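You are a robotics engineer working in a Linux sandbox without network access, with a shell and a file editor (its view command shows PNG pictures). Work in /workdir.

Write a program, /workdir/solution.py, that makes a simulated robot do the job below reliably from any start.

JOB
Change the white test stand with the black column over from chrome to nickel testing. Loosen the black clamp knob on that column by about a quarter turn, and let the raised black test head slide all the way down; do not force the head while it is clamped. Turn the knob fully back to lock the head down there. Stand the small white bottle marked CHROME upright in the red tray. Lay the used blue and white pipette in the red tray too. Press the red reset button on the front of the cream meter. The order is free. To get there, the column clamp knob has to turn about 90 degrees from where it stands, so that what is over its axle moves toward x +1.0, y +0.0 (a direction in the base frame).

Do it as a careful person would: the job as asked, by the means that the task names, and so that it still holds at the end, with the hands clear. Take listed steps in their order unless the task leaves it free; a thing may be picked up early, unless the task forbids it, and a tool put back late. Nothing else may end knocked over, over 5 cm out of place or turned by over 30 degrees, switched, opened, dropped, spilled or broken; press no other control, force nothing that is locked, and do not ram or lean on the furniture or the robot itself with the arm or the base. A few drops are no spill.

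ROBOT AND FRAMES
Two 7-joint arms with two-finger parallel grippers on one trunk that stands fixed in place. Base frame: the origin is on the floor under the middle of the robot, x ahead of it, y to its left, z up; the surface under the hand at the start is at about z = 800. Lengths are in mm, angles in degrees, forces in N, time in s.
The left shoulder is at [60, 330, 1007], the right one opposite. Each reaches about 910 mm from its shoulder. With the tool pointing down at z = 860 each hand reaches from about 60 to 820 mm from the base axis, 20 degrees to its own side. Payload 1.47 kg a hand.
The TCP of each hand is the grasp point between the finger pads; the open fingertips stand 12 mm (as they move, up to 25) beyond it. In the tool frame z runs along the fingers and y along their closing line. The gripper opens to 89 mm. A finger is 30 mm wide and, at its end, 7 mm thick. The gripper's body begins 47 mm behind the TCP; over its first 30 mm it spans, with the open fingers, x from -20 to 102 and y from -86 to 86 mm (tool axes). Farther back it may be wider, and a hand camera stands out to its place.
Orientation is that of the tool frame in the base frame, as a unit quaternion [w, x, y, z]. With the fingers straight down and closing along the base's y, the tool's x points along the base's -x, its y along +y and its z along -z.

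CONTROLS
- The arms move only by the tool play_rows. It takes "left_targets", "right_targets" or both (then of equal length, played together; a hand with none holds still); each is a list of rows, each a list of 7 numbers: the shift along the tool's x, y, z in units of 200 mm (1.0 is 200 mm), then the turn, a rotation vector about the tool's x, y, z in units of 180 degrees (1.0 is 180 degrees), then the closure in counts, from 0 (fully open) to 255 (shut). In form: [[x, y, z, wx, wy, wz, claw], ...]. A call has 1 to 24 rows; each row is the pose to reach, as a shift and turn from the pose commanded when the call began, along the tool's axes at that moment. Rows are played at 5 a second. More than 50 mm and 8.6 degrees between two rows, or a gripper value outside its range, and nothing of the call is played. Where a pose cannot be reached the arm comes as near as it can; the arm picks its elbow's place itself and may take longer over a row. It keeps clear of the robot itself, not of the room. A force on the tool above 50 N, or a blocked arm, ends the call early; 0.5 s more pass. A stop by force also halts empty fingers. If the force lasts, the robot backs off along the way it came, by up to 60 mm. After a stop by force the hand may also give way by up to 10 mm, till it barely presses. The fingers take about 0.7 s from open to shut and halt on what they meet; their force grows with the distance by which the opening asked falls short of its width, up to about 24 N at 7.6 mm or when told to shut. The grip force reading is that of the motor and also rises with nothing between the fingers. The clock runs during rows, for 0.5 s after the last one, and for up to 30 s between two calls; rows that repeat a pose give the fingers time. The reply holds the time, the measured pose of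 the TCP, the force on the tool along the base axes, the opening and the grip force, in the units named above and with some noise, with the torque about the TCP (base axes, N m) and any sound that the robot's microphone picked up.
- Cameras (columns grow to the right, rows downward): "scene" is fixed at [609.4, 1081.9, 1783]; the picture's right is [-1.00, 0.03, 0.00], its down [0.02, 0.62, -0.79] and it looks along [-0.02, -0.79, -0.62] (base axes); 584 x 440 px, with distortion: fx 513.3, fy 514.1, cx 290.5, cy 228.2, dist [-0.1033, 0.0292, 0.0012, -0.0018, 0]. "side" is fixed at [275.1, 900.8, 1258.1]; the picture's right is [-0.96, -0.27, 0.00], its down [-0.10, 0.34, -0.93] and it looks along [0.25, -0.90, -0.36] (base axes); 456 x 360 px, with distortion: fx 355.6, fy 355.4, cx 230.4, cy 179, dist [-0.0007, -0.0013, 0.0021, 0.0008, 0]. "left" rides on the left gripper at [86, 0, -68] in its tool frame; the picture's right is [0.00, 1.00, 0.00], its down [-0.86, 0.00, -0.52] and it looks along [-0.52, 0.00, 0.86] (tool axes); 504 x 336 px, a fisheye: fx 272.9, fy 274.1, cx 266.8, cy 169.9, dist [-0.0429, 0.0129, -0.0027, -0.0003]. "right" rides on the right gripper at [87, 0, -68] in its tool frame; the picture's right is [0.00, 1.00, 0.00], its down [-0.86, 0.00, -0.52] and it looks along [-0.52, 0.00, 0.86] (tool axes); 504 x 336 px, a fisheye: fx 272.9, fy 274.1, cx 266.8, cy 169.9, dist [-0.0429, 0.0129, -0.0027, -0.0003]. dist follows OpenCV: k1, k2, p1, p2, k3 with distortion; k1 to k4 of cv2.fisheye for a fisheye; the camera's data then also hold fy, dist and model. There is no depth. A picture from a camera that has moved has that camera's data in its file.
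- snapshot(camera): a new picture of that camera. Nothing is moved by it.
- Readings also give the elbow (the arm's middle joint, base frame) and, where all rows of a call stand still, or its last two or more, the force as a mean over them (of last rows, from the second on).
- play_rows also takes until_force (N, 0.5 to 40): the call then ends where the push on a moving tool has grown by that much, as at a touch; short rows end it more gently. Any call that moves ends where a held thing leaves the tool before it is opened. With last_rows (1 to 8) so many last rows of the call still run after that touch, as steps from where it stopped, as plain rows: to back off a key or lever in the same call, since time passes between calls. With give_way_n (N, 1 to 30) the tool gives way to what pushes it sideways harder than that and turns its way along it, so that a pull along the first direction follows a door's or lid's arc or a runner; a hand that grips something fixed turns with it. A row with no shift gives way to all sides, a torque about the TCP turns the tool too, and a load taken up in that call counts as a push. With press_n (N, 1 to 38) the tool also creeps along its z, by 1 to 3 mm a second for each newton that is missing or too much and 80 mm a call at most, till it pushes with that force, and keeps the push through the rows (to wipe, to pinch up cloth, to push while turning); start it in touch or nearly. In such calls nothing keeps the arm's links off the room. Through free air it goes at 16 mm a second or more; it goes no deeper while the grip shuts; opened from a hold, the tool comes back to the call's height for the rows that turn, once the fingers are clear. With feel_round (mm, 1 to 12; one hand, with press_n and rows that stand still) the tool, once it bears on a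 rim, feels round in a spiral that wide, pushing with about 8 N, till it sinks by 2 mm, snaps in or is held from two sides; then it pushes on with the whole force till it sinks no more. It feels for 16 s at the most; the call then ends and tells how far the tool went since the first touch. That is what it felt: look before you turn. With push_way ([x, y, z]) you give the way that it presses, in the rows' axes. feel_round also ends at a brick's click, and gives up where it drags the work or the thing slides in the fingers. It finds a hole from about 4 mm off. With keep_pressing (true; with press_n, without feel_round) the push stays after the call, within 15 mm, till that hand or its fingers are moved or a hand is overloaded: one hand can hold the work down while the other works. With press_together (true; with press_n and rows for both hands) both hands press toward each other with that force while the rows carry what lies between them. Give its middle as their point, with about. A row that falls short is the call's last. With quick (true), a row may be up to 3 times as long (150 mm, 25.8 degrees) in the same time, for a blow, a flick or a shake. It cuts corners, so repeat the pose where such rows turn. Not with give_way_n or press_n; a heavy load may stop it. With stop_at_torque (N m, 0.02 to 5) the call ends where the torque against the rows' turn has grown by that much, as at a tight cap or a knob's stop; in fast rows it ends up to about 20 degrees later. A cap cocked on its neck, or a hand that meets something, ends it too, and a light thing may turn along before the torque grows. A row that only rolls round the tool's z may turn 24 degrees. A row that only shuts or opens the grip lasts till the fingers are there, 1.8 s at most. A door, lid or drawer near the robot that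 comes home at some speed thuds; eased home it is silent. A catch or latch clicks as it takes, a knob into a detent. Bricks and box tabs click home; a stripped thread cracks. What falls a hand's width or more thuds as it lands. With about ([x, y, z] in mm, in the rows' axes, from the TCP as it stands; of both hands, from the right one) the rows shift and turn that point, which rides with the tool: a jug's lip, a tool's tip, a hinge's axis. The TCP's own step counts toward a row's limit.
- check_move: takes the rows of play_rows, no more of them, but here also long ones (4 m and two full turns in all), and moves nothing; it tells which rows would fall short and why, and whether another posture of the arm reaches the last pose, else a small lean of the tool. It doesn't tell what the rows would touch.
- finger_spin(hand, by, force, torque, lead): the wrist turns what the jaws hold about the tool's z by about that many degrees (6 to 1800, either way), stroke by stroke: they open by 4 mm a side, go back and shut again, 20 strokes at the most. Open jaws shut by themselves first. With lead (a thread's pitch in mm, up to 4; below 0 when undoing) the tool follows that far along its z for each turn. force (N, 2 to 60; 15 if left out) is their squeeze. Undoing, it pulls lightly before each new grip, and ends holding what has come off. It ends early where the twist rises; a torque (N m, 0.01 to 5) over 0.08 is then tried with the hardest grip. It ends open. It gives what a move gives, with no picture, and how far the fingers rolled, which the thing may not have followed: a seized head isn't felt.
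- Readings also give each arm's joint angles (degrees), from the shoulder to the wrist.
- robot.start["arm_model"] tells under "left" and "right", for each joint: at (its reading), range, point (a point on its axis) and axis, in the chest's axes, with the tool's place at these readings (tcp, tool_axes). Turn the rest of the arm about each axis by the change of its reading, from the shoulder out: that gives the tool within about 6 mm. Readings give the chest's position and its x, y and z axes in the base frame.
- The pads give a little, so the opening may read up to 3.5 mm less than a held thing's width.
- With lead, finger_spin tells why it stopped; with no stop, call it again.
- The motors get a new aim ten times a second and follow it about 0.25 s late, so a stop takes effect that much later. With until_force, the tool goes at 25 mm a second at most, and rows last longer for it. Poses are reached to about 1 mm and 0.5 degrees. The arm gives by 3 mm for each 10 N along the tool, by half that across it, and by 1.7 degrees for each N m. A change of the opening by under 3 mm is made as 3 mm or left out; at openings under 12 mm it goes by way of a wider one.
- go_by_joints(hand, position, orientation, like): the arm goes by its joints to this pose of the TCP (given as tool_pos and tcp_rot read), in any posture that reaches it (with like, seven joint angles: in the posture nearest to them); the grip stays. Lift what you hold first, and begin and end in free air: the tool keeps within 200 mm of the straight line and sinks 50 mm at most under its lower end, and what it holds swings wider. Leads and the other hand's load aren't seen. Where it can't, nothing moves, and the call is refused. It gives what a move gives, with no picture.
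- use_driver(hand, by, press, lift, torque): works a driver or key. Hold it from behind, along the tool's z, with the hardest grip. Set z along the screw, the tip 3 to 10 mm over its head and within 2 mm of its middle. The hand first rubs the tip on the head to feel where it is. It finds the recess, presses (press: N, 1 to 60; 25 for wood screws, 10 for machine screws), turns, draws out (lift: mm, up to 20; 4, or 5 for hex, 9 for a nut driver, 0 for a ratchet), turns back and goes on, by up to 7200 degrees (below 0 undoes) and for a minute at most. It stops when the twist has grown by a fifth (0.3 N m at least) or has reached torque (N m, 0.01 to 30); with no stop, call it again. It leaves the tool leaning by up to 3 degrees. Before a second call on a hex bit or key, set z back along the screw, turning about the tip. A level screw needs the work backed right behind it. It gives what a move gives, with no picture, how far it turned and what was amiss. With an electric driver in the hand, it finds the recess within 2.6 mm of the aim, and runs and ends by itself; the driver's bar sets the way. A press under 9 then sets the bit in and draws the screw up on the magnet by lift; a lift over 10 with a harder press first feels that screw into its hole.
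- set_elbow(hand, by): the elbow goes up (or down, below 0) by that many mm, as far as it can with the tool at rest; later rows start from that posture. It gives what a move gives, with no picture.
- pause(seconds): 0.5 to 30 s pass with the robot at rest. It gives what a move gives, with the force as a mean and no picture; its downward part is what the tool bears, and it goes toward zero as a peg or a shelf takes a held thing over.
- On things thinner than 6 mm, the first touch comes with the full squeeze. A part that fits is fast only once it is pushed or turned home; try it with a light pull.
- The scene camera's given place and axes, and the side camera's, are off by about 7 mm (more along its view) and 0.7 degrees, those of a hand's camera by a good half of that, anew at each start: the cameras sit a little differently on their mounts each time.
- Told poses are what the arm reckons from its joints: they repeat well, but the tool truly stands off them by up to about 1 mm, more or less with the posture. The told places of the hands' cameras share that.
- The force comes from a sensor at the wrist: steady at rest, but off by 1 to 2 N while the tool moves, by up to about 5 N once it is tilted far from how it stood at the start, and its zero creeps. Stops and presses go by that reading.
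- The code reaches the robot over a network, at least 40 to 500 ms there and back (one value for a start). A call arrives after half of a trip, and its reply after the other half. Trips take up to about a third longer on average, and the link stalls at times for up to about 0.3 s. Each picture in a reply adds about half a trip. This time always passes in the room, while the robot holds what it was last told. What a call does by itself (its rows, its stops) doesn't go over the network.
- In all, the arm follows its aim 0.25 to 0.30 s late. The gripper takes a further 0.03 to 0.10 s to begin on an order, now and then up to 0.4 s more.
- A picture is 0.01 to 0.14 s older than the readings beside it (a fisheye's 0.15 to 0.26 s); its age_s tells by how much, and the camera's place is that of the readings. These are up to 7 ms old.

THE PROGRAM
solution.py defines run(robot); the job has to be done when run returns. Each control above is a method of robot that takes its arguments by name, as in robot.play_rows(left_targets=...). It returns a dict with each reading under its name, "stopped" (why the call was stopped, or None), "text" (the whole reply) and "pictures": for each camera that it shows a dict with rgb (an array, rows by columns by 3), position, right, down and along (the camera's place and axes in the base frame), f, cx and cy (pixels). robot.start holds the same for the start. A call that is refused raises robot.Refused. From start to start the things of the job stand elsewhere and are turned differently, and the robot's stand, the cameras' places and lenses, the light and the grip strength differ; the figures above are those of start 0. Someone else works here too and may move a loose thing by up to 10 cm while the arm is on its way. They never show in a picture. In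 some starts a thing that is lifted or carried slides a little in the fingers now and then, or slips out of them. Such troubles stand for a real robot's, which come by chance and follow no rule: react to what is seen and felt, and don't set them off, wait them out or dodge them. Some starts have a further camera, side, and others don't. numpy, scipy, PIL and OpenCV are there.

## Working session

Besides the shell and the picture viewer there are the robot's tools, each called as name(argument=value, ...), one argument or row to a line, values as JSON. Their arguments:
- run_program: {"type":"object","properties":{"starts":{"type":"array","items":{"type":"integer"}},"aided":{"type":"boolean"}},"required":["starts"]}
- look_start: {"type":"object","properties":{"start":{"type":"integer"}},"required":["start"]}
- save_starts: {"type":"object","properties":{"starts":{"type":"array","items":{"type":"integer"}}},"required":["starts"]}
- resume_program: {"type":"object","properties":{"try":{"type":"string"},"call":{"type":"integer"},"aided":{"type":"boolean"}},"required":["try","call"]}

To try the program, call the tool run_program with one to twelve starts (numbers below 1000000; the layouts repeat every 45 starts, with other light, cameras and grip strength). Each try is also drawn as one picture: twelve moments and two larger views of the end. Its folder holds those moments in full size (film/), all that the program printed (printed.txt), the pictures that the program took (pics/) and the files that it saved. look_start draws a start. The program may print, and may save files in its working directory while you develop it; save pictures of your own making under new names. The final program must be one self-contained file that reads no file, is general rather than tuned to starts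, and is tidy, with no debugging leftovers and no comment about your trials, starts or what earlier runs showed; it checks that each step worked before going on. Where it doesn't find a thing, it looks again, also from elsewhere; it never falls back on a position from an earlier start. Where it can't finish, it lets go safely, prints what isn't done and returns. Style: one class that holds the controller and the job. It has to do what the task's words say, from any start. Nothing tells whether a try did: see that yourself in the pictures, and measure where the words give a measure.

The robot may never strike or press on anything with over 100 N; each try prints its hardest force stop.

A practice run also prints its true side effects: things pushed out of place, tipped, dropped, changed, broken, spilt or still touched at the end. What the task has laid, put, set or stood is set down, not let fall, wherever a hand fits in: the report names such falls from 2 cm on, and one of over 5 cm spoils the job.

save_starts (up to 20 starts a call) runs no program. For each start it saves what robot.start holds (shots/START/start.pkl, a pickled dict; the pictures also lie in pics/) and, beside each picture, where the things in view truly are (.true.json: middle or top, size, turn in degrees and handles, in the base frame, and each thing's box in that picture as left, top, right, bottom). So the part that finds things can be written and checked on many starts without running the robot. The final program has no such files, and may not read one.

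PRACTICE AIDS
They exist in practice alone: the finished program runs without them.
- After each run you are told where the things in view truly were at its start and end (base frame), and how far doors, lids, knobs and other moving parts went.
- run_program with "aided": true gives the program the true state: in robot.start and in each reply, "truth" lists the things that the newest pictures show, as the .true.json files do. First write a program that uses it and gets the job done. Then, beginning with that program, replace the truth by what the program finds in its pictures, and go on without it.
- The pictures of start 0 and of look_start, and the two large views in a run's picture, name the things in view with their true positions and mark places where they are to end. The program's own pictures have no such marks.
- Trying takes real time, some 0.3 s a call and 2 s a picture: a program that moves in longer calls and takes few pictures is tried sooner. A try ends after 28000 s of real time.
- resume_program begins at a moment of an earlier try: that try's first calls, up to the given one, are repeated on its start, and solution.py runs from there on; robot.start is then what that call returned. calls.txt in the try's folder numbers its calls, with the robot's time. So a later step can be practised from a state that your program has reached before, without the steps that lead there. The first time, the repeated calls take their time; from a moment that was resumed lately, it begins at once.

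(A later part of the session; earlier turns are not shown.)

```bash
cd /workdir; cat src/c_vision.py src/c_xlabel.py
```

```text
# ---------------------------------------------------------------- shapes

def box(low, high):
    return grid(*zip(low, high)).astype(float)


def lathe(axis, *stations, origin=(0, 0, 0)):
    """Points on the rings of a round part; stations are (distance along the axis, radius)."""
    ring = np.roll(heading(np.arange(0, 360, 10.0)), np.argmax(axis) + 1, 1)
    return np.vstack([np.add(origin, distance * axis) + radius * ring for distance, radius in stations])


def probes(*groups):
    """Weighted points (x, y, z, weight) from groups of (total weight, xs, ys, zs)."""
    return np.vstack([np.c_[grid(*axes), np.full(len(grid(*axes)), weight / len(grid(*axes)))]
                      for weight, *axes in groups])


def model(tone, *parts, **more):
    """What is known of a thing, round its site (x, y, z, yaw, pitch).

    parts: convex sets of points that stand out in its tone; probes: where that tone (or the hint's) is expected
    and where it is not; rests: the heights and pitches that it may rest at; reach: how far a fit searches;
    least: the poorest fit that counts; sure: a fit that needs no further search; bulk: the room it takes.
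    For a thing to carry: balls that cover it, the widths it may be gripped at, the opening for coming at it,
    how it may slide in the fingers, and groups of holds (the tool's poses on it), the plainest group first."""
    return SimpleNamespace(**{
        "tone": tone, "hint": tone, "parts": parts, "hiders": (), "rests": [(0, 0)], "slack": 0.0, "balls": (), **more})


def variant(thing, **changes):
    return SimpleNamespace(**{**vars(thing), **changes})


def leaning(hold, lean, rise=0.0):
    """The same grip on the pipette, rolled round its barrel till the hand leans by this much."""
    roll = turn(X, lean - np.degrees(np.arcsin(hold[1][1, 2])))
    return (11 + rise) * Z + roll @ (hold[0] - 11 * Z), roll @ hold[1]


def pipette_holds(*leans, alongs=(0, -22, 16)):
    return [leaning((np.array([along, 0, 27.5 + 0.2 * abs(lean)]), facing(yaw)), lean)
            for along in alongs for lean in leans for yaw in (0, 180)]


BOTTLE = model(
    "white", lathe(Z, (0, 20), (3, 22), (56, 22), (62, 21), (70, 17), (79, 10)), lathe(Z, (79, 12), (97, 12)),
    probes=probes((0.5, [-8, 8], [-8, 8], [20, 50]), (-0.25, [-36, 36], [-12, 12], [20, 50]),
                  (-0.25, [-12, 12], [-36, 36], [20, 50]),
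                  (0.5, [0], [0], [90]), (-0.5, [-20, 20], [-20, 20], [90])),
    yaws=[0], guesses=8, reach=(10, 10, 0, 0, 0), least=0.33, sure=0.33,
    balls=np.array([(0, 0, 24, 22), (0, 0, 56, 22), (0, 0, 85, 12)]
                   + [(*point, 8) for point in lathe(Z, (8, 14))[::4]]),
    widths=(20, 48), opening=70, slide=(3, 3, 44, 0, 0), free_yaws=range(0, 360, 20), twist_step=20,
    holds=[[(55 * Z, facing(yaw, -tilt)) for yaw in range(0, 360, 20)] for tilt in (0, 15, 30, 40)])
FALLEN_BOTTLE = variant(
    BOTTLE, probes=probes((1, [10, 30, 50], [-12, 12], [2]), (-0.8, [10, 30, 50], [-36, 36], [2]),
                          (0.5, [88], [0], [2]), (-0.5, [88], [-24, 24], [2]), (-0.4, [-16, 112], [0], [2])),
    rests=[(22, 90)], yaws=np.arange(0, 360, 10), guesses=6, reach=(10, 10, 0, 10, 0), least=0.4, sure=0.4,
    opening=54, holds=[[(turn(Z, lean) @ (-7, 0, along), facing(lean, tilt) @ turn(Z, roll))
                        for lean in (0, 14, -14, 28, -28) for along in (48, 32)]
                       for tilt, roll in ((55, 180), (35, 0), (65, 180), (45, 0), (76, 180), (90, 0), (90, 180))])
PIPETTE = model(
    "blue", lathe(X, (-43, 7), (-39, 10), (40, 10), origin=(0, 0, 11)),
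    hiders=(box((41, -17, 1), (55, 17, 22)), lathe(X, (-70, 6), (-44, 7), origin=(0, 0, 11))),
    probes=probes((1, [-36, -24, 24, 36], [-4, 4], [12]), (-0.5, [-30, 0, 30], [-24, 24], [12]),
                  (-0.5, [-72, 72], [0], [12])),
    yaws=np.arange(0, 180, 10), guesses=3, reach=(10, 10, 0, 10, 0), least=0.45, sure=0.62, slack=1.5,
    balls=np.array([(x, 0, 11, 4 if x < -75 else 17 if x == 48 else 11) for x in range(-147, 90, 15)]),
    widths=(16, 25), opening=30, slide=None, free_yaws=(0,), twist_step=130,
    holds=[pipette_holds(0, alongs=[0]), pipette_holds(0)] + [pipette_holds(lean, -lean) for lean in (10, 18, 26)])
PROPPED_PIPETTE = variant(PIPETTE, rests=[(z, 0) for z in (12, 28, 44, 60)], reach=(10, 10, 12, 10, 24))
COLLAR_END = np.vstack([grid(range(36, 63, 3), [-14, 14], [18]), grid(range(-72, -59, 4), [-1, 1], [14])])
TRAY = model(
    "red", np.vstack([box((-135, -100, 60), (135, 100, 60)), box((-130, -95, 1), (130, 95, 1))]),
    probes=probes((1, [-120, -60, 0, 60, 120], [-84, 0, 84], [30]), (-0.5, [-152, 152], [-80, 0, 80], [30]),
                  (-0.5, [-110, 0, 110], [-116, 116], [30])),
    yaws=np.arange(0, 180, 6), guesses=3, reach=(24, 24, 0, 8, 0), least=0.55, sure=0.8, slack=3.0,
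    inside=(128, 93), floor=4,
    bulk=[((-135, y - 3, 0), (135, y + 3, 60)) for y in (-97, 97)]
    + [((x - 3, -100, 0), (x + 3, 100, 60)) for x in (-132, 132)])
METER = model(
    "teal", np.array([(0.13 * (z - 59), y, z) for y in (-42, 218) for z in (43.5, 93)]),
    probes=probes((1, [0], np.arange(-40, 220, 16), [50, 68, 86]), (-0.4, [0], [-58, 234], [50, 68, 86]),
                  (-0.6, [-40, 40], [0, 90, 180], [68])),
    yaws=np.arange(-20, 21, 4), guesses=3, reach=(14, 14, 0, 5, 0), least=0.28, sure=0.4,
    bulk=[((-10, -55, 0), (255, 232, 76)), ((-2, -55, 0), (255, 232, 104))])
BUTTON = model("red", lathe(X, (0, 3.7), (4, 3.7)), reach=(0, 8, 8, 0, 0), least=0.25, on_meter=(-7, 0, 60.2))
# The stand's site is on the bench under its knob.  Its bulk is its plate, the spanner
# on it, its head, and the beakers and the tall press that stand beside it.
STAND = model(
    "white", box((-235, -140, 26), (20, 94, 36)), hint="dark",
    probes=probes((1, [0], [-31], [87, 147, 207, 267]), (-0.5, [0], [-55, -7], [87, 147, 267]),
                  (1, [-140, -110], [-104, -76], [207]), (-1, [-125], [-140, -28], [207]), (-0.5, [0], [20], [207])),
    yaws=[-12, 0, 12], guesses=2, reach=(48, 48, 0, 14, 0), least=0.3, sure=0.42, knob_heights=(207, 115),
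    bulk=[((-239, -146, 0), (24, 94, 38)), ((-191, -176, 0), (-136, 84, 65)),
          ((-186, -116, 45), (24, 9, 295)),
          ((-346, -303, 0), (-281, -181, 63)), ((-496, -696, 0), (49, -468, 760))])
HEAD = model(
    "dark", lathe(Y, (-4.5, 10), (2.5, 10)), box((-19.5, -50, -22), (18.5, -14, 18.5)),
    lathe(Z, (-75, 6.5), (85, 6.5), origin=(0, -31, 0)), box((-120, -56, -8), (0, -53, 9)),
    lathe(Y, (-115, 31), (-66, 31), origin=(-125.5, 0, 21)), reach=(12, 12, 12, 4, 0), least=0.55, weight=4.0)
# Each thing as it should stand, then as it may have fallen.
THINGS = {"stand": [STAND], "meter": [METER], "tray": [TRAY], "pipette": [PIPETTE, PROPPED_PIPETTE],
          "other bottle": [BOTTLE], "bottle": [BOTTLE, FALLEN_BOTTLE]}
LOOSE_THINGS = ["tray", "pipette", "other bottle", "bottle"]


# ---------------------------------------------------------------- finding things

def colour_logs(rgb):
    """Log of red over green, of blue over green and of green."""
    red, green, blue = cv2.split(np.log(cv2.GaussianBlur(rgb, (0, 0), 0.7) + 6))
    return red - green, blue - green, green


def bench_colour(views):
    """The bench top's colour as one camera sees it."""
    spots = grid(np.arange(350, 520, 8), np.arange(-500, 500, 8), [BENCH])
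    logs = np.hstack([[sample(log, project(view, spots)) for log in colour_logs(view.rgb)] for view in views])
    return np.median(logs[:, np.abs(logs[0]) < 0.4], 1)


def tones(view, bench):
    """Pictures of how white, red, blue, teal and dark each pixel is; blank behind the hand."""
    warm, cool, light = (log - usual for log, usual in zip(colour_logs(view.rgb), bench))
    pale = (warm < 0.25) & (np.abs(cool) < 0.15) & (light > -1.2)
    maps = {"white": np.where(pale, np.clip(warm / 0.08, -0.3, 1.5), 0),
            "red": np.clip((warm + np.minimum(cool + 0.25, 0) - 0.15) / 0.65, 0, 1),
            "blue": np.clip((cool - 0.05) / 0.25, 0, 1) * (warm < 0.05),
            "teal": np.clip((-warm - 0.1) / 0.3, 0, 1),
            "dark": -light}
    hidden = behind_hand(view)
    return {name: np.where(hidden, np.nan, tone).astype(np.float32) for name, tone in maps.items()}


def site_at(place, yaw=0.0, pitch=0.0):
    return np.r_[place, yaw, pitch].astype(float)


def attitude(site):
    return turn(Z, site[3]) @ turn(Y, site[4])


def on_site(points, site):
    return site[:3] + points @ attitude(site).T


def likely_sites(views, thing):
    """The sites over the bench where the thing's probes meet its tone best."""
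    cell = 4.0
    xs, ys = np.arange(60, 1060, cell), np.arange(-760, 800, cell)
    ways, layers = [(z, yaw, pitch) for z, pitch in thing.rests for yaw in thing.yaws], {}
    for height in {z + probe[2] for z, _ in thing.rests for probe in thing.probes}:
        spots = grid(xs, ys, [BENCH + height])
        seen = np.array([sample(view.tones[thing.hint], project(view, spots)) for view in views])
        votes = np.maximum(np.isfinite(seen).sum(0), min(len(views), 2))
        layers[height] = (np.nansum(seen, 0) / votes).reshape(len(xs), len(ys)).astype(np.float32)
    scores = np.zeros((len(ways), len(xs), len(ys)), np.float32)
    for score, (z, yaw, _) in zip(scores, ways):
        for x, y, height, weight in thing.probes:
            score += weight * np.roll(layers[z + height], np.rint(turn(Z, yaw)[:2, :2] @ (x, y) / -cell).astype(int), (0, 1))
    scores[:, (xs < 230) | (xs > 930)] = scores[:, :, (ys < -640) | (ys > 660)] = -9
    sites = []
    for _ in range(thing.guesses):
        k, i, j = np.unravel_index(scores.argmax(), scores.shape)
        sites.append(site_at((xs[i], ys[j], BENCH + ways[k][0]), *ways[k][1:]))
        parallel = [abs(np.sin(np.radians(yaw - ways[k][1]))) < 0.3 for _, yaw, _ in ways]
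        scores[np.logical_and.outer(parallel, np.hypot(xs[:, None] - xs[i], ys - ys[j]) < 36)] = -9
    return sites


def outline(view, parts, hiders=()):
    """Points on the outline of the parts as the view sees it, and its outward normals in the picture."""
    along = unit(np.vstack(parts).mean(0) - view.place)
    right = unit(np.cross(view.axes[:, 1], along))
    basis = np.column_stack([right, np.cross(along, right)])

    def flat(points):
        depth = np.maximum((points - view.place) @ along, 1)
        return (1000 * (points - view.place) @ basis / depth[:, None]).astype(np.float32)

    def rim(part):
        return part[cv2.convexHull(flat(part), returnPoints=False)[:, 0]]

    def outside(loop, points):
        return np.array([cv2.pointPolygonTest(flat(loop), spot.tolist(), True) < -2 for spot in flat(points)], bool)

    loops = [rim(part) for part in parts]
    spacing = sum(length(np.diff(loop, axis=0)).sum() for loop in loops) / 120
    points, ahead = [], []
    for loop in loops:
        closed = np.vstack([loop, loop[:1]])
        run = np.r_[0, np.cumsum(length(np.diff(closed, axis=0)))]
        marks = np.arange(spacing / 2, run[-1], spacing)
        here, next_to = (np.column_stack([np.interp(marks + d, run, c) for c in closed.T]) for d in (0, 0.2))
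        free = np.ones(len(here), bool)
        for other in loops:
            free &= other is loop or outside(other, here)
        for hider in hiders:
            free &= outside(rim(hider), here) | (length(here - view.place) < length(hider.mean(0) - view.place))
        points.append(here[free])
        ahead.append(next_to[free])
    points, ahead = np.vstack(points), np.vstack(ahead)
    return points, unit(project(view, ahead) - project(view, points) + 1e-9)[:, ::-1] * (1, -1)


def fit(views, thing, site, reach=None):
    """The site at which the thing's outline lies on the edges of its tone, and how well, from 0 to 1.

    The reach tells how far to search in each of the site's numbers; where it is 0 that number is kept."""
    site, reach = np.array(site, float), np.array(thing.reach if reach is None else reach, float)
    free = np.eye(5)[reach > 0]

    def outlines():
        for view in views:
            points, normals = outline(view, *([on_site(part, site) for part in parts]
                                              for parts in (thing.parts, thing.hiders)))
            shown = np.isfinite(sample(view.tones[thing.tone], project(view, points)))
            scale = view.focal[0] / length(points[shown] - view.place)
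            yield view, view.tones[thing.tone], points[shown] - site[:3], normals[shown], scale

    def pixels_of(view, points, changes):
        turns = Rotation.from_rotvec(changes[:, 3:] @ [Z, heading(site[3] + 90)], degrees=True).as_matrix()
        return project(view, points @ turns.swapaxes(1, 2) + (site + changes)[:, None, :3])

    def agreement(changes, slack):
        total, weight = np.zeros(len(changes)), 10.0
        for view, tone, points, normals, scale in outlines():
            pixels, gap = pixels_of(view, points, changes), normals * np.maximum(1.5, slack * scale)[:, None]
            contrast = np.clip(sample(tone, pixels - gap) - sample(tone, pixels + gap), -0.5, 1)
            total, weight = total + np.nan_to_num(contrast) @ scale, weight + scale.sum()
        return total / weight

    span = reach
    while span.max() > 5:
        changes = grid(*[np.linspace(-r, r, 7 if len(free) < 5 else 5) if r else [0] for r in span])
        site = site + changes[agreement(changes, span[:3].max() / 2.5).argmax()]
        span = span / 2
    for _ in range(4):
        slopes, misses, weights = [], [], []
        for view, tone, points, normals, scale in outlines():
            pixels, *nudged = pixels_of(view, points, np.vstack([np.zeros(5), free]))
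            offsets, strength = edge_offsets(-tone, pixels, normals)
            slopes.append(np.sum((nudged - pixels) * normals, -1).T)
            misses.append(offsets)
            weights.append(np.clip(strength, 0, 1))
        slopes, misses, weights = np.vstack(slopes), np.concatenate(misses), np.concatenate(weights)
        step = np.zeros(len(free))
        for _ in range(6):
            trust = slopes.T * weights / (1 + (slopes @ step - misses) ** 2)
            step = np.linalg.solve(trust @ slopes + 0.05 * np.eye(len(free)), trust @ misses)
        site = site + np.clip(step, -4, 4) @ free
    return site, agreement(np.zeros((1, 5)), thing.slack)[0]


def collar_ahead(views, site):
    """The pipette's site, turned so that its collar and plunger lie toward the yaw."""
    spots = on_site(np.vstack([COLLAR_END, COLLAR_END * (-1, 1, 1)]), site)
    shades = np.array([sample(view.tones["white"] - view.tones["dark"], project(view, spots)) for view in views])
    lighter_ahead = np.nansum(shades[:, :len(COLLAR_END)] - shades[:, len(COLLAR_END):]) > 0
    return site if lighter_ahead else site_at(site[:3], site[3] + 180, -site[4])


def tag_shows(views, site, rolls):
    """Whether a view shows the white tag on the pipette's barrel, at one of these angles round from its top."""
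    for view, roll in product(views, rolls):
        normals = np.array([turn(X, roll + more) @ Z for more in (-7, 0, 7)])
        faces = normals[normals @ unit((view.place - on_site(11 * Z, site)) @ attitude(site)) > 0.3]
        tag, plain = (sample(view.tones["blue"], project(view, on_site(
            grid(xs, [0], [11]) + 10.3 * faces[:, None], site))) for xs in (range(-14, 18, 4), (-35, -32, -29, -26)))
        tag, plain = tag[np.isfinite(tag)], plain[np.isfinite(plain)]
        if len(tag) > 3 and len(plain) > 3 and plain.mean() - tag.mean() > 0.5:
            return True
    return False


def balls_at(thing, site):
    return np.c_[on_site(thing.balls[:, :3], site), thing.balls[:, 3]]


def tool_at(site, hold):
    return on_site(hold[0], site), attitude(site) @ hold[1]


def held_site(pose, hold):
    """The site of a thing that the tool holds at this pose."""
    axes = pose[1] @ hold[1].T
    return site_at(pose[0] - axes @ hold[0], azimuth(axes[:, 1]) - 90, np.degrees(np.arctan2(-axes[2, 0], axes[2, 2])))


def hold_on(site, pose):
    return (pose[0] - site[:3]) @ attitude(site), attitude(site).T @ pose[1]


def alike(site, other):
    return length((site - other)[:3]) < 8 and np.abs(((site - other)[3:] + 180) % 360 - 180).max() < 6


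# ---------------------------------------------------------------- reading a bottle's label

DOTS = 4.0
ROUND = np.arange(-276, 276) / DOTS
UP = np.arange(52 * DOTS, 16 * DOTS, -1) / DOTS
LETTER_WIDTHS = dict(zip("ABCEFGHIKLMNORSTUY12o. ", (
    72, 67, 72, 67, 61, 78, 78, 39, 78, 67, 94, 72, 78, 72, 56, 67, 72, 72, 50, 50, 50, 25, 25)))
COMMON_LINES = (("ELECTROLYTE SOLUTION", 59, 44.7, 3.1), ("IONBURY REAGENTS", 57, 30.2, 3.7),
                ("IRRITANT", 28.6, 23.5, 3.9))
METAL_LINES = {"chrome": ("No. 1 FOR CHROME", 42.6, 38.7, 3.0), "nickel": ("No. 2 FOR NICKEL", 42.6, 38.7, 3.2)}


def ink(image):
    """Keeps the detail that has the size of the letters' strokes."""
    image = image.astype(np.float32)
    return cv2.GaussianBlur(image, (0, 0), 0.3 * DOTS) - cv2.GaussianBlur(image, (0, 0), 1.5 * DOTS)


def lettering(*lines):
    """The unrolled label with these lines (text, width, height on the bottle, height of the letters)."""
    sheet = np.zeros((len(UP), len(ROUND)), np.float32)
    for text, width, z, size in lines:
        marks = np.cumsum([0] + [LETTER_WIDTHS[letter] for letter in text])
        marks = np.rint((width * (marks / marks[-1] - 0.5) - ROUND[0]) * DOTS).astype(int)
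        top, rows = round((UP[0] - z - size / 2) * DOTS), round(size * DOTS)
        for letter, left, right in zip(text, marks, marks[1:]):
            if letter.isupper():
                glyph = cv2.putText(np.zeros((90, 90), np.uint8), letter, (10, 70), cv2.FONT_HERSHEY_TRIPLEX, 2, 255, 4)
                x, y, w, h = cv2.boundingRect(glyph)
                sheet[top:top + rows, left:right - 1] = cv2.resize(
                    glyph[y:y + h, x:x + w], (right - 1 - left, rows), interpolation=cv2.INTER_AREA)
    return sheet


def read_label(view, site):
    """Which metal the bottle's label names, if that can be read, and the azimuth of that word, if the label shows."""
    toward = azimuth(view.place - site[:3])
    around = ROUND[np.abs(ROUND) < 19]
    skin = site[:3] + 22 * heading(toward + np.degrees(around / 22)) + UP[:, None, None] * Z
    seen = ink(-np.nan_to_num(sample(np.log(view.rgb.mean(2) + 6), project(view, skin))))
    seen = np.clip(seen, *np.percentile(seen, (2, 98))).astype(np.float32)
    common = np.pad(ink(lettering(*COMMON_LINES)), ((12, 12), (0, 0)))
    match = cv2.matchTemplate(common, seen, cv2.TM_CCORR)
    match /= length(seen.ravel()) * np.sqrt(cv2.matchTemplate(common ** 2, np.ones_like(seen), cv2.TM_CCORR) + 2e6)
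    row, column = np.unravel_index(match.argmax(), match.shape)
    middle = ROUND[column + len(around) // 2]
    rows = np.flatnonzero(np.abs(UP - 38.7) < 2.8)
    columns = np.flatnonzero((ROUND > -1) & (ROUND < 22) & (np.abs(ROUND - middle) < 17))
    scores = {}
    if len(columns) > 14 * DOTS:
        for metal, line in METAL_LINES.items():
            word = ink(lettering(line))[np.ix_(rows, columns)]
            near = seen[max(0, rows[0] + 12 - row - 3):rows[-1] + 12 - row + 4,
                        columns[0] - column - 4:columns[-1] - column + 5]
            scores[metal] = cv2.matchTemplate(near, word, cv2.TM_CCOEFF_NORMED).max()
    word_at = toward + np.degrees((10.5 - middle) / 22)
    if match.max() < 0.33:
        return None, None
    if scores and max(scores.values()) > max(0.55, min(scores.values()) + 0.15):
        return max(scores, key=scores.get), word_at
    return None, word_at
```

```bash
cd /workdir; cat src/d_motion.py src/x_dev.py
```

```text
# ---------------------------------------------------------------- the robot

class Changeover:
    """The controller and the job."""

    def __init__(self, robot):
        self.robot = robot
        self.state = robot.start
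        self.arms = {hand: arm_model(robot.start, hand) for hand in HANDS}
        self.closure = {hand: 0 for hand in HANDS}
        self.load = {hand: () for hand in HANDS}
        self.mounts, self.bench, self.sites, self.things = {}, {}, {}, {}
        self.tries = Counter()
        self.label_read, self.tag_up = False, True
        self.knob, self.knob_turn = None, 0.0
        self.obstacles = {
            "bench": [block((200, -1500, 700), (1200, 1500, BENCH))],
            "small things": [block((200, -1500, 700), (1200, 1500, BENCH + 66))],
            "unseen things": [block((230, -1500, BENCH), (1200, 1500, 1000)),
                              block((250, -1500, BENCH), (1200, -520, 1800))],
            "robot": [block((-120, -450, 0), (160, 450, 745)), block((-40, -20, 745), (0, 20, 1800), rounding=35)]
            + [block((0, 0, -270), (0, 0, 70), arm.points[1], rounding=75) for arm in self.arms.values()]}

    # ------------------------------------------------------------ readings

    def pose(self, hand):
        w, *xyz = self.state[hand + "_tcp_rot"]
        return np.array(self.state[hand + "_tool_pos"]), Rotation.from_quat([*xyz, w]).as_matrix()

    def joints(self, hand):
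        return np.array(self.state[hand + "_joint angles"])

    def force(self, hand):
        return np.array(self.state[hand + "_force"])

    def opening(self, hand):
        return self.state[hand + "_gripper_width"]

    def holds(self, hand, widths):
        return self.closure[hand] == 255 and widths[0] < self.opening(hand) < widths[1]

    def look(self, hand, load=()):
        picture = self.robot.snapshot(camera=hand)["pictures"][hand]
        view = SimpleNamespace(
            hand=hand, tool=self.pose(hand), opening=self.opening(hand), load=load,
            rgb=picture["rgb"].astype(np.float32), bend=np.r_[picture["dist"][::-1], 1],
            focal=np.array([picture["f"], picture["fy"]]), centre=np.array([picture["cx"], picture["cy"]]))
        return self.prepared(view) if self.mounts else view

    def prepared(self, view):
        view = mounted(view, self.mounts[view.hand])
        view.tones = tones(view, self.bench[view.hand])
        return view

    # ------------------------------------------------------------ moving

    def play(self, hand, poses, rest=2, **options):
        """Plays the poses in one call, then rests; tells whether it ran to its end."""
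        place, rotation = self.pose(hand)
        rows = [np.r_[rotation.T @ (p - place) / 200, turn_of(rotation.T @ r) / 180].tolist()
                + [self.closure[hand]] for p, r in poses]
        self.state = self.robot.play_rows(**{hand + "_targets": rows + rows[-1:] * rest}, **options)
        return not self.state["stopped"]

    def follow(self, hand, poses, **options):
        for first in range(0, len(poses), 22):
            last = first + 22 >= len(poses)
            if not self.play(hand, poses[first:first + 22], rest=2 * last, **options):
                raise RuntimeError(f"the {hand} hand was {self.state['stopped']}")
            place, rotation = self.pose(hand)
            goal = poses[:first + 22][-1]
            if length(place - goal[0]) > 8 or length(turn_of(rotation.T @ goal[1])) > 3:
                raise RuntimeError(f"the {hand} hand fell short of its pose")

    def move(self, hand, pose, step=30, swing=7.5, **options):
        self.follow(hand, between(self.pose(hand), pose, step, swing), **options)

    def shift(self, hand, by, step=30):
        self.move(hand, shifted(self.pose(hand), by), step)

    def feel(self, hand, by, step, force):
        """Shifts the hand in rows of this length till it meets that force; tells whether it did."""
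        pose = self.pose(hand)
        return not self.play(hand, between(pose, shifted(pose, by), step, 1), rest=1, until_force=force)

    def grip(self, hand, opening):
        closure = int(np.clip(round(255 * (1 - opening / OPEN)), 0, 255))
        if closure != self.closure[hand]:
            self.closure[hand], self.load[hand] = closure, ()
            self.play(hand, [self.pose(hand)])

    def go_by_joints(self, hand, pose, like):
        self.state = self.robot.go_by_joints(
            hand=hand, position=pose[0].tolist(), like=list(like),
            orientation=np.roll(Rotation.from_matrix(pose[1]).as_quat(), 1).tolist())
        if length(self.pose(hand)[0] - pose[0]) > 10:
            raise RuntimeError(f"the {hand} arm did not change its posture")

    def in_reach(self, hand, pose):
        return length(pose[0] - 247 * pose[1][:, 2] - self.arms[hand].points[1]) < 705

    def blocks(self, ignore=()):
        return [shape for name, shapes in self.obstacles.items() if name not in ignore for shape in shapes]

    def plan(self, hand, targets, after=None, opening=OPEN, ignore=(), enough=0.0):
        """Works out straight moves through the targets, from the present pose or a plan's end.

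        Gives the poses, the last joint angles and the least room to any obstacle,
        or None where a pose is out of reach or the room is less than enough."""
        arm, other = self.arms[hand], HANDS[hand == "left"]
        blocks = np.array(self.blocks(ignore) + ball_blocks(arm_balls(self.arms[other], self.joints(other), OPEN), 15))

        def room_at(joints):
            return gaps(arm_balls(arm, joints, opening, self.load[hand]), blocks)

        def leg(pose, joints, target, long_way):
            poses, room = between(pose, target, 30, 7.5, long_way), np.inf
            for pose in poses:
                joints = inverse(arm, pose, joints)
                rooms = None if joints is None else room_at(joints)
                if rooms is None or (rooms < needed).any():
                    return None
                room = min(room, rooms.min())
            return SimpleNamespace(poses=poses, joints=joints, room=room)

        whole = SimpleNamespace(poses=[], joints=after.joints if after else self.joints(hand), room=np.inf)
        pose = after.poses[-1] if after else self.pose(hand)
        needed = np.minimum(enough, room_at(whole.joints) - 1)
        for target in targets:
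            part = leg(pose, whole.joints, target, False)
            spin = turn_of(target[1] @ pose[1].T)
            if not part and abs(spin[2]) > max(30, 0.8 * length(spin)):
                part = leg(pose, whole.joints, target, True)
            if not part:
                return None
            whole = SimpleNamespace(poses=whole.poses + part.poses, joints=part.joints,
                                    room=min(whole.room, part.room))
            pose = target
        return whole

    def route(self, hand, target, heights=(1000, 1080, 940), enough=10.0, **options):
        """A plan for a free way to the target, over or round whatever stands between."""
        start, tilts = self.pose(hand), not len(self.load[hand])
        for detour in range(2 + tilts) if self.in_reach(hand, target) else ():
            for z in heights:
                over = [(at_height(place, max(z, place[2])), rotation) for place, rotation in (start, target)]
                near = [(np.r_[min(place[0], 400), place[1:]], rotation) for place, rotation in over]
                via = ([], near, [near[0], hub(hand), near[1]])[detour]
                way = self.plan(hand, [over[0], *via, over[1], target], enough=enough, **options)
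                if way:
                    return way
        return None

    def travel(self, hand, *targets, **options):
        """Takes the hand to the first of the targets that it has a free way to."""
        for target in targets:
            way = self.route(hand, target, **options)
            if way:
                return self.follow(hand, way.poses)
        raise RuntimeError(f"the {hand} hand has no free way to {targets[0][0].round()}")

    def swung_to(self, hand, target):
        """The hand's pose at this place with the wrist wound as it is now."""
        (place, rotation), shoulder = self.pose(hand), self.arms[hand].points[1]
        return target, turn(Z, azimuth(target - shoulder) - azimuth(place - shoulder)) @ rotation

    def gather(self, hand):
        """Takes the hand to its hub and the arm into its usual posture."""
        if np.abs(self.joints(hand) - USUAL_POSTURE).max() > 5:
            self.travel(hand, hub(hand), self.swung_to(hand, hub(hand)[0]), opening=self.opening(hand))
        if np.abs(self.joints(hand) - USUAL_POSTURE).max() > 5:
            self.go_by_joints(hand, hub(hand), USUAL_POSTURE)

    def park(self, hand):
        rest = np.array([170, 400 * SIDE[hand], 1150]), hub(hand)[1]
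        if length(self.pose(hand)[0] - rest[0]) > 10:
            self.gather(hand)
            self.travel(hand, rest)

    def set_out(self, hand):
        """Has the other hand out of the way and this one at its hub."""
        self.park(HANDS[hand == "left"])
        self.gather(hand)



import pickle, sys, time, traceback
np.set_printoptions(precision=1, suppress=True, linewidth=200)
LOG, EVENTS = [], []
def event(c, *a):
    EVENTS.append('%6.1f %5.1f ' % (c.state.get('time_s', 0), time.process_time()) + ' '.join(str(np.round(x, 2) if isinstance(x, (float, np.ndarray)) else x) for x in a))
_fit, _read = fit, read_label
def fit(views, thing, site, reach=None):
    r = _fit(views, thing, site, reach)
    EVENTS.append('        fit %s n%d %s q%.2f' % ([k for k, v in globals().items() if v is thing][0], len(views), r[0], r[1]) + (' SLIDE %s' % (r[0] - site) if reach is not None else '')); return r
def read_label(view, site):
    r = _read(view, site); EVENTS.append('        label %s' % (r,)); return r
class Dev(Changeover):
    def look(self, hand, load=()):
        v = Changeover.look(self, hand, load)
        d = {k: x for k, x in vars(v).items() if k != 'tones'}; d['rgb'] = v.rgb.astype(np.uint8)
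        d['tag'] = '/'.join(f.name for f in traceback.extract_stack()[:-1] if hasattr(Changeover, f.name)); d['sites'] = dict(self.sites)
        LOG.append(d); event(self, 'look', len(LOG) - 1, hand, d['tag'], v.tool[0]); return v
    def play(self, hand, poses, rest=2, **o):
        r = Changeover.play(self, hand, poses, rest, **o)
        event(self, '  play', sys._getframe(1).f_code.co_name, hand[0], len(poses), self.pose(hand)[0], 'F', self.force(hand), 'w', self.opening(hand), 'k%.0f M%.2f' % (self.knob_turn, self.state[hand + '_moment'][1]) if self.knob_turn else '', (self.state['stopped'] or '')[:110], [x for x in self.state.get('text', '').split('\n') if 'heard' in x] or '')
        return r
    def get_ready(self):
        Changeover.get_ready(self)
        if 'stage' in globals(): stage(self)
    def way_to_roll(self):
        r = Changeover.way_to_roll(self); event(self, 'ROLL', r); return r
def run(robot):
    c = Dev(robot)
    try: c.work()
    finally:
        pickle.dump(dict(views=LOG, mounts=c.mounts, bench=c.bench), open('log.pkl', 'wb')); open('events.txt', 'w').write('\n'.join(EVENTS) + '\n')
```

```bash
cd /workdir; sed -n 1,290p src/e_job.py
```

```text
    # ------------------------------------------------------------ finding

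    def note(self, name, site, thing=None):
        thing = thing or THINGS[name][0]
        if name == "other bottle" and name in self.sites and not alike(site, self.sites[name]):
            self.label_read = False
        self.sites[name], self.things[name] = site, thing
        self.obstacles[name] = (ball_blocks(balls_at(thing, site)) if len(thing.balls) else
                                [block(low, high, site[:3], site[3]) for low, high in thing.bulk])

    def in_tray(self, points, margin=0.0):
        tray = self.sites["tray"]
        return (np.abs((points - tray[:3]) @ attitude(tray))[..., :2] < np.add(TRAY.inside, margin)).all()

    def survey(self, offset=(0, 0, 0)):
        """Pictures of the whole bench, from both hands."""
        views = []
        for hand, ahead, below in (("left", [(150, 10)], (150, 420)), ("right", [(-350, -25), (-50, 0)], (-60, -340))):
            self.set_out(hand)
            for pose in ([(np.array([330, y, 1180]), facing(yaw, 8)) for y, yaw in ahead]
                         + [looking_down((480, y, 1200)) for y in below]):
                self.travel(hand, shifted(pose, offset))
                views.append(self.look(hand))
        return views

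    def detect(self, name, views, anywhere=True):
        """Looks for a thing where it was last seen, or else anywhere in the views; tells whether it is there."""
        others = self.blocks(ignore=set(self.obstacles) - ({"stand", "meter", "bottle", "other bottle"} - {name}))

        def fitted(thing, site):
            if len(thing.balls):
                if not thing.reach[2]:
                    floor = BENCH + TRAY.floor * self.in_tray(site[:3])
                    site = site_at(at_height(site, floor + thing.rests[0][0]), *site[3:])
                if gaps(np.array([[*on_site(20 * Z, site), 0]]), np.array(others)).min() < 12:
                    return 0.0, site, thing
            site, quality = fit(views, thing, site)
            return quality, site, thing

        quality, site, thing = fitted(self.things[name], self.sites[name]) if name in self.sites else (0, None, None)
        for shape in THINGS[name] if anywhere else ():
            if not thing or quality < thing.sure:
                best = max((fitted(shape, guess) for guess in likely_sites(views, shape)), key=lambda found: found[0])
                if name == "pipette":
                    best = fitted(shape, collar_ahead(views, best[1]))
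                if best[0] > quality:
                    quality, site, thing = best
        if not thing or quality < (thing.least if anywhere else thing.sure):
            return False
        self.note(name, site, thing)
        if name == "pipette":
            self.tag_up = tag_shows(views, site, (-10, 0, 10))
        return True

    def locate(self, hand, name):
        """Finds a thing anew from where the hand is, or else from higher up; tells whether it has stayed put."""
        before, start = self.sites[name], self.pose(hand)
        for height in (0, 1020, 1110):
            if height:
                way = self.plan(hand, [(at_height(start[0], height), start[1])], ignore=self.obstacles)
                if not way:
                    break
                self.follow(hand, way.poses)
            if self.detect(name, [self.look(hand, self.load[hand])], anywhere=height > 0):
                if height and alike(self.sites[name], before):
                    self.move(hand, start, step=15)
                return alike(self.sites[name], before)
        raise RuntimeError(f"the {name} is not where it was")

    def take_stock(self, names, views=None):
        """Finds these things, looking again from other places for any that does not show; gives those not found."""
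        for offset in ((0, 0, 0), (-40, 40, 20), (10, -30, -40)):
            views = views or self.survey(offset)
            missing = []
            for name in names:
                if missing and missing[0] in ("stand", "meter", "tray") or not self.detect(name, views):
                    missing.append(name)
            names, views = missing, None
            if not missing:
                break
        return names

    def get_ready(self):
        views = [self.look(hand) for hand in HANDS]
        for hand in HANDS:
            self.move(hand, self.swung_to(hand, np.array([270, 250 * SIDE[hand], 1180])))
        views += self.survey()
        self.mounts = calibrate(views)
        self.bench = {hand: bench_colour([mounted(view, self.mounts[hand]) for view in views if view.hand == hand])
                      for hand in HANDS}
        missing = self.take_stock(list(THINGS), [self.prepared(view) for view in views])
        if missing:
            raise RuntimeError("not found: " + ", ".join(missing))
        del self.obstacles["unseen things"]

    def read_labels(self):
        """Reads the bottles till one tells its metal, and makes "bottle" the one marked CHROME."""
        names = sorted(("bottle", "other bottle"), key=lambda name: length(self.sites[name][:2]))
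        for first_side in (180, 115, 245, 55, 305, 0, 150, 210):
            for name in names:
                side = first_side
                for _ in range(2):
                    metal, side = self.read_from(name, side)
                    if metal:
                        if (metal == "chrome") != (name == "bottle"):
                            for name, site in zip(names, [self.sites[name] for name in names[::-1]]):
                                self.note(name, site)
                        self.label_read = True
                        return
                    if side is None:
                        break
        raise RuntimeError("neither bottle's label could be read")

    def read_from(self, name, side):
        """Looks at a bottle from about this azimuth; gives the metal and the side that names it, as far as seen."""
        view = self.inspect(name, 36, side, 155, (42, 52))
        if view and not self.detect(name, [view], anywhere=False):
            raise RuntimeError(f"the {name} is not where it was")
        return read_label(view, self.sites[name]) if view else (None, None)

    def inspect(self, name, height, side, distance, slopes):
        """A close view of a thing from about this azimuth, or None where the hand cannot get there."""
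        middle = self.sites[name][:3] + height * Z
        hand = "right" if middle[1] < 100 else "left"
        self.set_out(hand)
        self.grip(hand, OPEN)
        for aside, roll, slope in grid((0, 20, -20), (0, 30, -30), slopes):
            away = turn(Z, side + aside) @ turn(Y, -slope) @ X
            way = self.route(hand, aiming(middle + distance * away, -away, roll), heights=(1020,), enough=6)
            if way:
                back = way.poses[-2::-1] + [self.pose(hand)]
                self.follow(hand, way.poses)
                view = self.look(hand)
                self.follow(hand, back)
                return view
        return None

    def has_rolled(self, name):
        """Whether this is the pipette, off the side that it lay on and worth another turn."""
        return self.things[name] is PIPETTE and not self.tag_up and self.tries["rolling back"] < 8

    def way_to_roll(self):
        """Which way round its barrel the pipette has to roll to bring its tag up: 1, -1 or 0."""
        self.tries["rolling back"] += 1
        site = self.sites["pipette"]
        view = self.inspect("pipette", 11, site[3] - 90, 200, (52, 60, 68))
        self.tag_up = view and tag_shows([view], site, (-10, 0, 10))
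        return 0 if self.tag_up else -1 if view and tag_shows([view], site, range(50, 101, 10)) else 1

    # ------------------------------------------------------------ carrying

    def free_spots(self, name, sites):
        """Those of the sites that leave about the most room round the thing."""
        blocks = np.array(self.blocks(ignore=(name, *UNDERFOOT)))
        rooms = np.array([gaps(balls_at(THINGS[name][0], site), blocks).min() for site in sites])
        return [site for site, room in zip(sites, rooms) if room > max(5, min(rooms.max(), 28) - 4)]

    def tray_spots(self, name):
        """Sites for the thing in the tray; the pipette goes aslant, leaving a corner near the right arm free."""
        tray, shoulder = self.sites["tray"], self.arms["right"].points[1]
        if name == "pipette":
            sites = [site_at(on_site(31.5 * heading(yaw) + (0, aside, TRAY.floor), tray), tray[3] + yaw)
                     for yaw in (32, -32, 148, -148, 0, 180) for aside in (0, -30, 30)]
            return sorted(self.free_spots(name, sites),
                          key=lambda site: abs(heading(site[3]) @ (tray[:3] - shoulder)))
        sites = [site_at(on_site(point, tray)) for point in grid(range(-80, 81, 10), range(-48, 49, 8), [TRAY.floor])]
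        return sorted(self.free_spots(name, sites), key=lambda site: length(site[:3] - shoulder))[:3]

    def bench_spots(self, name):
        """Sites on the bench before the meter, where both hands reach."""
        yaws = (90, 270, 0, 180) if name == "pipette" else (0,)
        sites = [site_at(on_site((x, y, 0), self.sites["meter"]), yaw)
                 for x, y in grid((-170, -130), range(-200, 101, 25)) for yaw in yaws]
        sites = [site for site in sites if not self.in_tray(site[:3], 10)]
        return sorted(self.free_spots(name, sites), key=lambda site: abs(site[1]))[:4 * len(yaws)]

    def room_for(self, hand, name, site, hold):
        """The room that the hand has on its way down to this hold; none where it does not reach."""
        pose = tool_at(site, hold)
        low, high = (hand_balls(shifted(pose, rise * Z), self.things[name].opening) for rise in (0, LIFT))
        if min(low[:, 2] - low[:, 3]) < BENCH - 2 or not self.in_reach(hand, shifted(pose, LIFT * Z)):
            return 0.0
        return gaps(np.vstack([low, high]), np.array(self.blocks((name, *UNDERFOOT)))).min()

    def come_over(self, hand, name, options):
        """Brings the hand over one of the (site, hold) options that leaves it room to go down; gives that option."""
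        thing, shoulder, best = self.things[name], self.arms[hand].points[1], None
        level = self.pose(hand)[0][2]
        carrying = {"ignore": (name,), "heights": level + np.array([0, 60, 140])} if len(self.load[hand]) else {}

        def twist(option):
            """How far the wrist would be from the middle of its turning range, in rough steps."""
            place, rotation = tool_at(*option)
            return abs((azimuth(rotation[:, 0]) - azimuth(place - shoulder) + 180) % 360 - 180) // thing.twist_step

        for site, hold in sorted(options, key=twist):
            if self.room_for(hand, name, site, hold) < (best[0] + 2 if best else 3):
                continue
            pose = tool_at(site, hold)
            way = self.route(hand, shifted(pose, LIFT * Z), opening=thing.opening, **carrying)
            down = way and self.plan(hand, [pose], way, thing.opening, ignore=(name, *UNDERFOOT), enough=3)
            if down and (not best or down.room > best[0]):
                best = down.room, way, site, hold
            if best and best[0] > 14:
                break
        if best:
            self.follow(hand, best[1].poses)
        return best and best[2:]

    def close_in(self, hand, name, hold):
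        """Lowers the open fingers round the thing, looking before each stage; tells whether they are there."""
        level = self.pose(hand)[0][2]
        for height in (55, 25, 0):
            if not self.locate(hand, name):
                break
            place, rotation = tool_at(self.sites[name], hold)
            if height == 55:
                self.move(hand, (at_height(place, level - 10), rotation))
            if self.feel(hand, place + height * Z - self.pose(hand)[0], 4, 4) and self.pose(hand)[0][2] > place[2] + 4:
                break
        else:
            return True
        if self.pose(hand)[0][2] < level - 5:
            self.shift(hand, (level - self.pose(hand)[0][2]) * Z, step=15)
            self.locate(hand, name)
        return False

    def pick(self, hand, name, holds):
        """Grips the thing; gives the hold, or None where there is no room for any of them."""
        thing = self.things[name]
        self.set_out(hand)
        self.grip(hand, thing.opening)
        for _ in range(3):
            choice = self.come_over(hand, name, [(self.sites[name], hold) for hold in holds])
            if not choice:
                return None
            if self.close_in(hand, name, choice[1]):
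                self.grip(hand, 0)
                if not self.holds(hand, thing.widths):
                    raise RuntimeError(f"the fingers missed the {name}")
                return choice[1]
        raise RuntimeError(f"the fingers could not get round the {name}")

    def seen_hold(self, hand, name, hold):
        """The hold as it is now, should the thing have slid in the fingers."""
        thing, site = self.things[name], held_site(self.pose(hand), hold)
        seen, quality = fit([self.look(hand)], thing, site, thing.slide) if thing.slide else (site, 0)
        return hold if quality < thing.least or alike(seen, site) else hold_on(seen, self.pose(hand))

    def lift(self, hand, name, hold):
        """Raises the held thing to the height for carrying."""
        balls = self.things[name].balls
        self.load[hand] = np.c_[(balls[:, :3] - hold[0]) @ hold[1], balls[:, 3]]
        balls = hand_balls(self.pose(hand), OPEN, self.load[hand])[-len(balls):]
        rise = BENCH + LIFT - min(balls[:, 2] - balls[:, 3])
        if rise > 3:
            self.shift(hand, rise * Z, step=12)

    def bring(self, hand, name, hold):
        """Takes the held thing over the tray or, with no way there, over the bench; gives that site or None."""
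        thing, bench = self.things[name], self.bench_spots(name)
        still_lying = [spot + (0, 0, z, 0, pitch) for spot in bench for z, pitch in thing.rests if pitch]
        places = [[spot + (0, 0, 0, yaw, 0) for spot in spots for yaw in thing.free_yaws]
                  for spots in (self.tray_spots(name), bench, still_lying)]
        for sites in places + [[self.sites[name]]]:
            choice = self.come_over(hand, name, [(site, hold) for site in sites])
            if choice:
                break
        else:
            raise RuntimeError(f"the {hand} hand has no way to carry the {name}")
        inmates = [other for other in ("pipette", "bottle") if other != name and self.in_tray(self.sites[other][:3])]
        if not self.in_tray(choice[0][:3]) or self.locate(hand, "tray"):
            return choice[0]
        for other in inmates:
            self.locate(hand, other)
        return None

    def put(self, hand, name, hold):
        """Carries the held thing, sets it down by touch and finds it there."""
        thing, site = self.things[name], None
        for _ in range(6):
            try:
                self.lift(hand, name, hold)
                hold, before = self.seen_hold(hand, name, hold), hold
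                if hold is before and site is not None:
                    break
                site = self.bring(hand, name, hold) if hold is before else None
            except RuntimeError as trouble:
                if not self.holds(hand, thing.widths):
```

```bash
cd /workdir; sed -n 291,550p src/e_job.py
```

```text
                    raise RuntimeError(f"the {name} slipped out of the fingers") from trouble
                hold, site = self.seen_hold(hand, name, hold), None
        else:
            raise RuntimeError(f"the {name} could not be brought to a place")
        above, place = self.pose(hand), tool_at(site, hold)[0]
        touched = self.feel(hand, place + 15 * Z - above[0], 5, 5) or self.feel(hand, -28 * Z, 1.5, 4)
        if self.holds(hand, thing.widths):
            slid = self.seen_hold(hand, name, hold)[0] - hold[0] if self.pose(hand)[0][2] > place[2] + 12 else 0 * Z
            if not touched or self.pose(hand)[0][2] > place[2] + 12 + length(slid):
                self.move(hand, above, step=15)
                raise RuntimeError(f"the {name} did not touch down where it should")
        self.grip(hand, thing.opening)
        self.note(name, site, thing if site[4] else None)
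        self.shift(hand, -12 * above[1][:, 2], step=6)
        self.move(hand, above, step=15)
        self.locate(hand, name)

    def is_away(self, name):
        thing, site = self.things[name], self.sites[name]
        balls = balls_at(thing, site)
        lies_low = thing is PROPPED_PIPETTE and balls[:, 2].max() < BENCH + 45
        return (thing is THINGS[name][0] or lies_low) and self.in_tray(balls[:, :3]) and not self.has_rolled(name)

    def carry(self, name, roll=0):
        """Has the hand that suits best take the thing toward the tray.

        To roll the pipette, the hand leans one way to take it and the other way to lay it down."""
        def reaches(hand, group, sites):
            return any(self.room_for(hand, name, site, hold) > 3 for site in sites for hold in groups[group])

        groups = [pipette_holds(-roll * lean) for lean in (26, 18, 0)] if roll else self.things[name].holds
        ends = self.tray_spots(name)
        carriers = [(hand, group) for group in range(len(groups)) for hand in HANDS
                    if reaches(hand, group, [self.sites[name]])]
        for hand, group in sorted(carriers, key=lambda c: (self.tries[name, roll, c] // 2, not reaches(*c, ends))):
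            self.tries[name, roll, (hand, group)] += 1
            hold = self.pick(hand, name, groups[group])
            if hold:
                return self.put(hand, name, leaning(hold, 44 * roll, rise=8) if roll else hold)
        if roll:
            return self.carry(name)
        raise RuntimeError(f"no hand can come at the {name}")

    def put_away(self, name):
        for _ in range(6):
            roll = self.has_rolled(name) and self.way_to_roll()
            if self.is_away(name):
                return
            if name == "bottle" and not self.label_read and self.things[name] is BOTTLE:
                self.read_labels()
            self.carry(name, roll)
        raise RuntimeError(f"the {name} is not in the tray")

    def check_tray(self):
        """Looks into the tray once more, to see the pipette lie and the bottle stand there."""
        hand = "left" if self.sites["tray"][1] > -100 else "right"
        self.set_out(hand)
        self.grip(hand, OPEN)
        self.travel(hand, *[looking_down(self.sites["tray"][:3] + (x, 0, 330)) for x in (0, -50, -100)])
        views = [self.look(hand)]
        return self.detect("tray", views) and all(
            self.detect(name, views, anywhere=False) and self.is_away(name) for name in ("pipette", "bottle"))

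    # ------------------------------------------------------------ the meter

    def press_reset(self):
        meter = self.sites["meter"]
        button, inward = site_at(on_site(BUTTON.on_meter, meter), meter[3]), heading(meter[3])

        def poised(back, up, rotation):
            """The pose that has the shut fingers' leading corner before the button."""
            return button[:3] - back * inward + up * Z - rotation @ (-14, 0, 21.5), rotation

        for hand, yaw in [(hand, yaw) for yaw in (0, 20, -20, 35, -35) for hand in HANDS[::-1]]:
            rotation = facing(meter[3] + yaw, 32)
            self.set_out(hand)
            self.grip(hand, OPEN)
            way = self.route(hand, poised(60, 50, rotation))
            if way and self.plan(hand, [poised(20, 0, rotation)], way, 0, ignore=("small things",), enough=4):
                break
        else:
            raise RuntimeError("no hand can come at the reset button")
        self.follow(hand, way.poses)
        views = [self.look(hand)]
        self.move(hand, poised(45, 20, rotation))
        button, quality = fit(views + [self.look(hand)], BUTTON, button)
        if quality < BUTTON.least:
            raise RuntimeError("the reset button is not to be seen")
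        self.grip(hand, 0)
        self.move(hand, poised(7, 1, rotation), step=8)
        idle = self.force(hand)
        for _ in range(20):
            self.play(hand, [shifted(self.pose(hand), 0.9 * inward)])
            clicked = "click" in self.state["text"]
            if clicked or (idle - self.force(hand)) @ inward > 5:
                break
        self.move(hand, poised(40, 0, rotation), step=15)
        self.move(hand, poised(60, 70, rotation))
        self.grip(hand, OPEN)
        if not clicked:
            raise RuntimeError("the reset button did not click")

    # ------------------------------------------------------------ the stand

    def knob_pose(self, slope, back=0.0):
        """The right hand's pose at the knob, with the fingers sloping down across its axle."""
        rotation = attitude(self.knob) @ turn(Y, slope) @ turn(Z, -10) @ np.column_stack([Y, Z, X])
        return self.knob[:3] - rotation @ (KNOB_IN_HAND + back * Z), rotation

    def find_knob(self, stops):
        """Finds the knob, on the raised or the lowered head, from these (slope, distance) stops."""
        views = []
        for slope, back in stops:
            self.move("right", self.knob_pose(slope, back), step=20)
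            views.append(self.look("right"))
        knob, quality = max((fit(views, HEAD, site_at(at_height(self.knob, BENCH + height), self.knob[3]))
                             for height in STAND.knob_heights), key=lambda found: found[1])
        if quality < HEAD.least:
            raise RuntimeError("the test head is not where it should be")
        self.knob = knob

    def head_is_down(self):
        return self.knob[2] < BENCH + STAND.knob_heights[1] + 6

    def grip_knob(self, slope):
        self.grip("right", 40)
        self.move("right", self.knob_pose(slope), step=8, swing=5)
        self.grip("right", 0)
        if not self.holds("right", KNOB_WIDTHS):
            raise RuntimeError("the fingers missed the knob")

    def turn_knob(self, degrees, step=3.0, **options):
        """Turns the gripped knob; tells whether it went all the way."""
        (place, rotation), axle = self.pose("right"), heading(self.knob[3] + 90)
        arm = rotation @ KNOB_IN_HAND
        turns = [turn(axle, a) for a in np.linspace(0, degrees, 1 + int(np.ceil(abs(degrees) / step)))[1:]]
        whole = self.play("right", [(place + arm - t @ arm, t @ rotation) for t in turns], **options)
        self.knob_turn += turn_of(self.pose("right")[1] @ rotation.T) @ axle
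        return whole

    def loosen_knob(self):
        """Turns the knob by a quarter turn, and on by a little if the head does not yield to a light touch yet."""
        self.grip("right", 40)
        self.move("right", self.knob_pose(0, 50))
        for _ in range(4):
            self.grip_knob(0)
            if not self.turn_knob(np.clip(90 - self.knob_turn, 12, 45)):
                raise RuntimeError("the knob does not turn")
            if self.knob_turn > 85 and not self.feel("right", -10 * Z, 0.7, 5):
                self.knob[2] -= 10
                return
        raise RuntimeError("the test head does not slide")

    def lower_head(self):
        """Eases the head down by its knob, till the stop bears all its weight."""
        top = self.pose("right")[0][2]
        self.feel("right", -68 * Z, 4, 8)
        bearing = self.force("right")[2]
        self.feel("right", -22 * Z, 1, 4.5)
        for _ in range(8):
            if self.force("right")[2] > bearing + HEAD.weight:
                break
            self.shift("right", -1.0 * Z)
        self.knob[2] -= top - self.pose("right")[0][2]
        if not self.head_is_down():
            raise RuntimeError("the test head did not come to its lower stop")

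    def lock_head(self):
        """Turns the knob back, stroke by stroke, and feels for its stop over the last few degrees."""
        for stroke in range(8):
            if stroke or not self.holds("right", KNOB_WIDTHS):
                self.grip_knob(45)
            if self.knob_turn > 8:
                self.turn_knob(max(6 - self.knob_turn, -35), stop_at_torque=0.7)
            elif not self.turn_knob(-10, step=0.8, stop_at_torque=0.15) or self.knob_turn < -12:
                self.turn_knob(-2)
                self.knob_turn = 0.0
                return
        raise RuntimeError("the knob did not come to its stop")

    def change_head(self):
        if self.knob is None:
            self.knob = self.sites["stand"] + (0, 0, STAND.knob_heights[0], 0, 0)
        self.set_out("right")
        self.grip("right", OPEN)
        clear = shifted(self.knob_pose(35, 150), (1067 - self.knob[2]) * Z)
        self.go_by_joints("right", clear, LEVEL_POSTURE)
        try:
            self.find_knob([(35, 150), (40, 60)] + [(0, 60)] * (not self.head_is_down()))
            if not self.head_is_down():
                self.loosen_knob()
                self.lower_head()
            self.lock_head()
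            self.grip("right", 40)
            self.move("right", self.knob_pose(40, 60), step=10)
            self.grip("right", OPEN)
            self.find_knob([(40, 60), (40, 150)])
        finally:
            if self.closure["right"] == 255:
                self.grip("right", 40)
                self.shift("right", -60 * self.pose("right")[1][:, 2], step=10)
            self.move("right", clear)
            self.go_by_joints("right", hub("right"), USUAL_POSTURE)
        if not self.head_is_down():
            raise RuntimeError("the test head is not down")

    # ------------------------------------------------------------ the job

    def let_go(self, hand):
        """Sets down whatever the hand holds, and takes the hand up and away."""
        if self.holds(hand, (10, OPEN)):
            for _ in range(5):
                if self.feel(hand, -50 * Z, 2.5, 4):
                    break
        if self.closure[hand] == 255:
            self.grip(hand, self.opening(hand) + 28)
        self.park(hand)
        self.grip(hand, OPEN)

    def attempt(self, step, action):
        """Tries a step up to five times, taking stock after each mishap; tells whether it is done."""
        for _ in range(5):
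            try:
                action()
                return True
            except (RuntimeError, self.robot.Refused) as trouble:
                print(f"Could not {step} yet: {trouble}")
                for hand in HANDS:
                    self.let_go(hand)
                self.take_stock(LOOSE_THINGS)
        return False

    def work(self):
        carrying = {"lay the pipette in the tray": lambda: self.put_away("pipette"),
                    "stand the chrome bottle in the tray": lambda: self.put_away("bottle")}
        steps = {**carrying, "press the reset button": self.press_reset,
                 "lower the test head and lock it": self.change_head}
        try:
            self.get_ready()
            for _ in range(3):
                for step, action in list(steps.items()):
                    if self.attempt(step, action):
                        del steps[step]
                if not steps.keys() & carrying.keys() and not self.check_tray():
                    steps.update(carrying)
                    self.take_stock(LOOSE_THINGS)
                if not steps:
                    break
            for hand in HANDS:
                self.let_go(hand)
        except (RuntimeError, self.robot.Refused) as trouble:
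            print(f"Giving up: {trouble}")
        print("Not done: " + "; ".join(steps) if steps else "The changeover is done.")


def run(robot):
    Changeover(robot).work()
```

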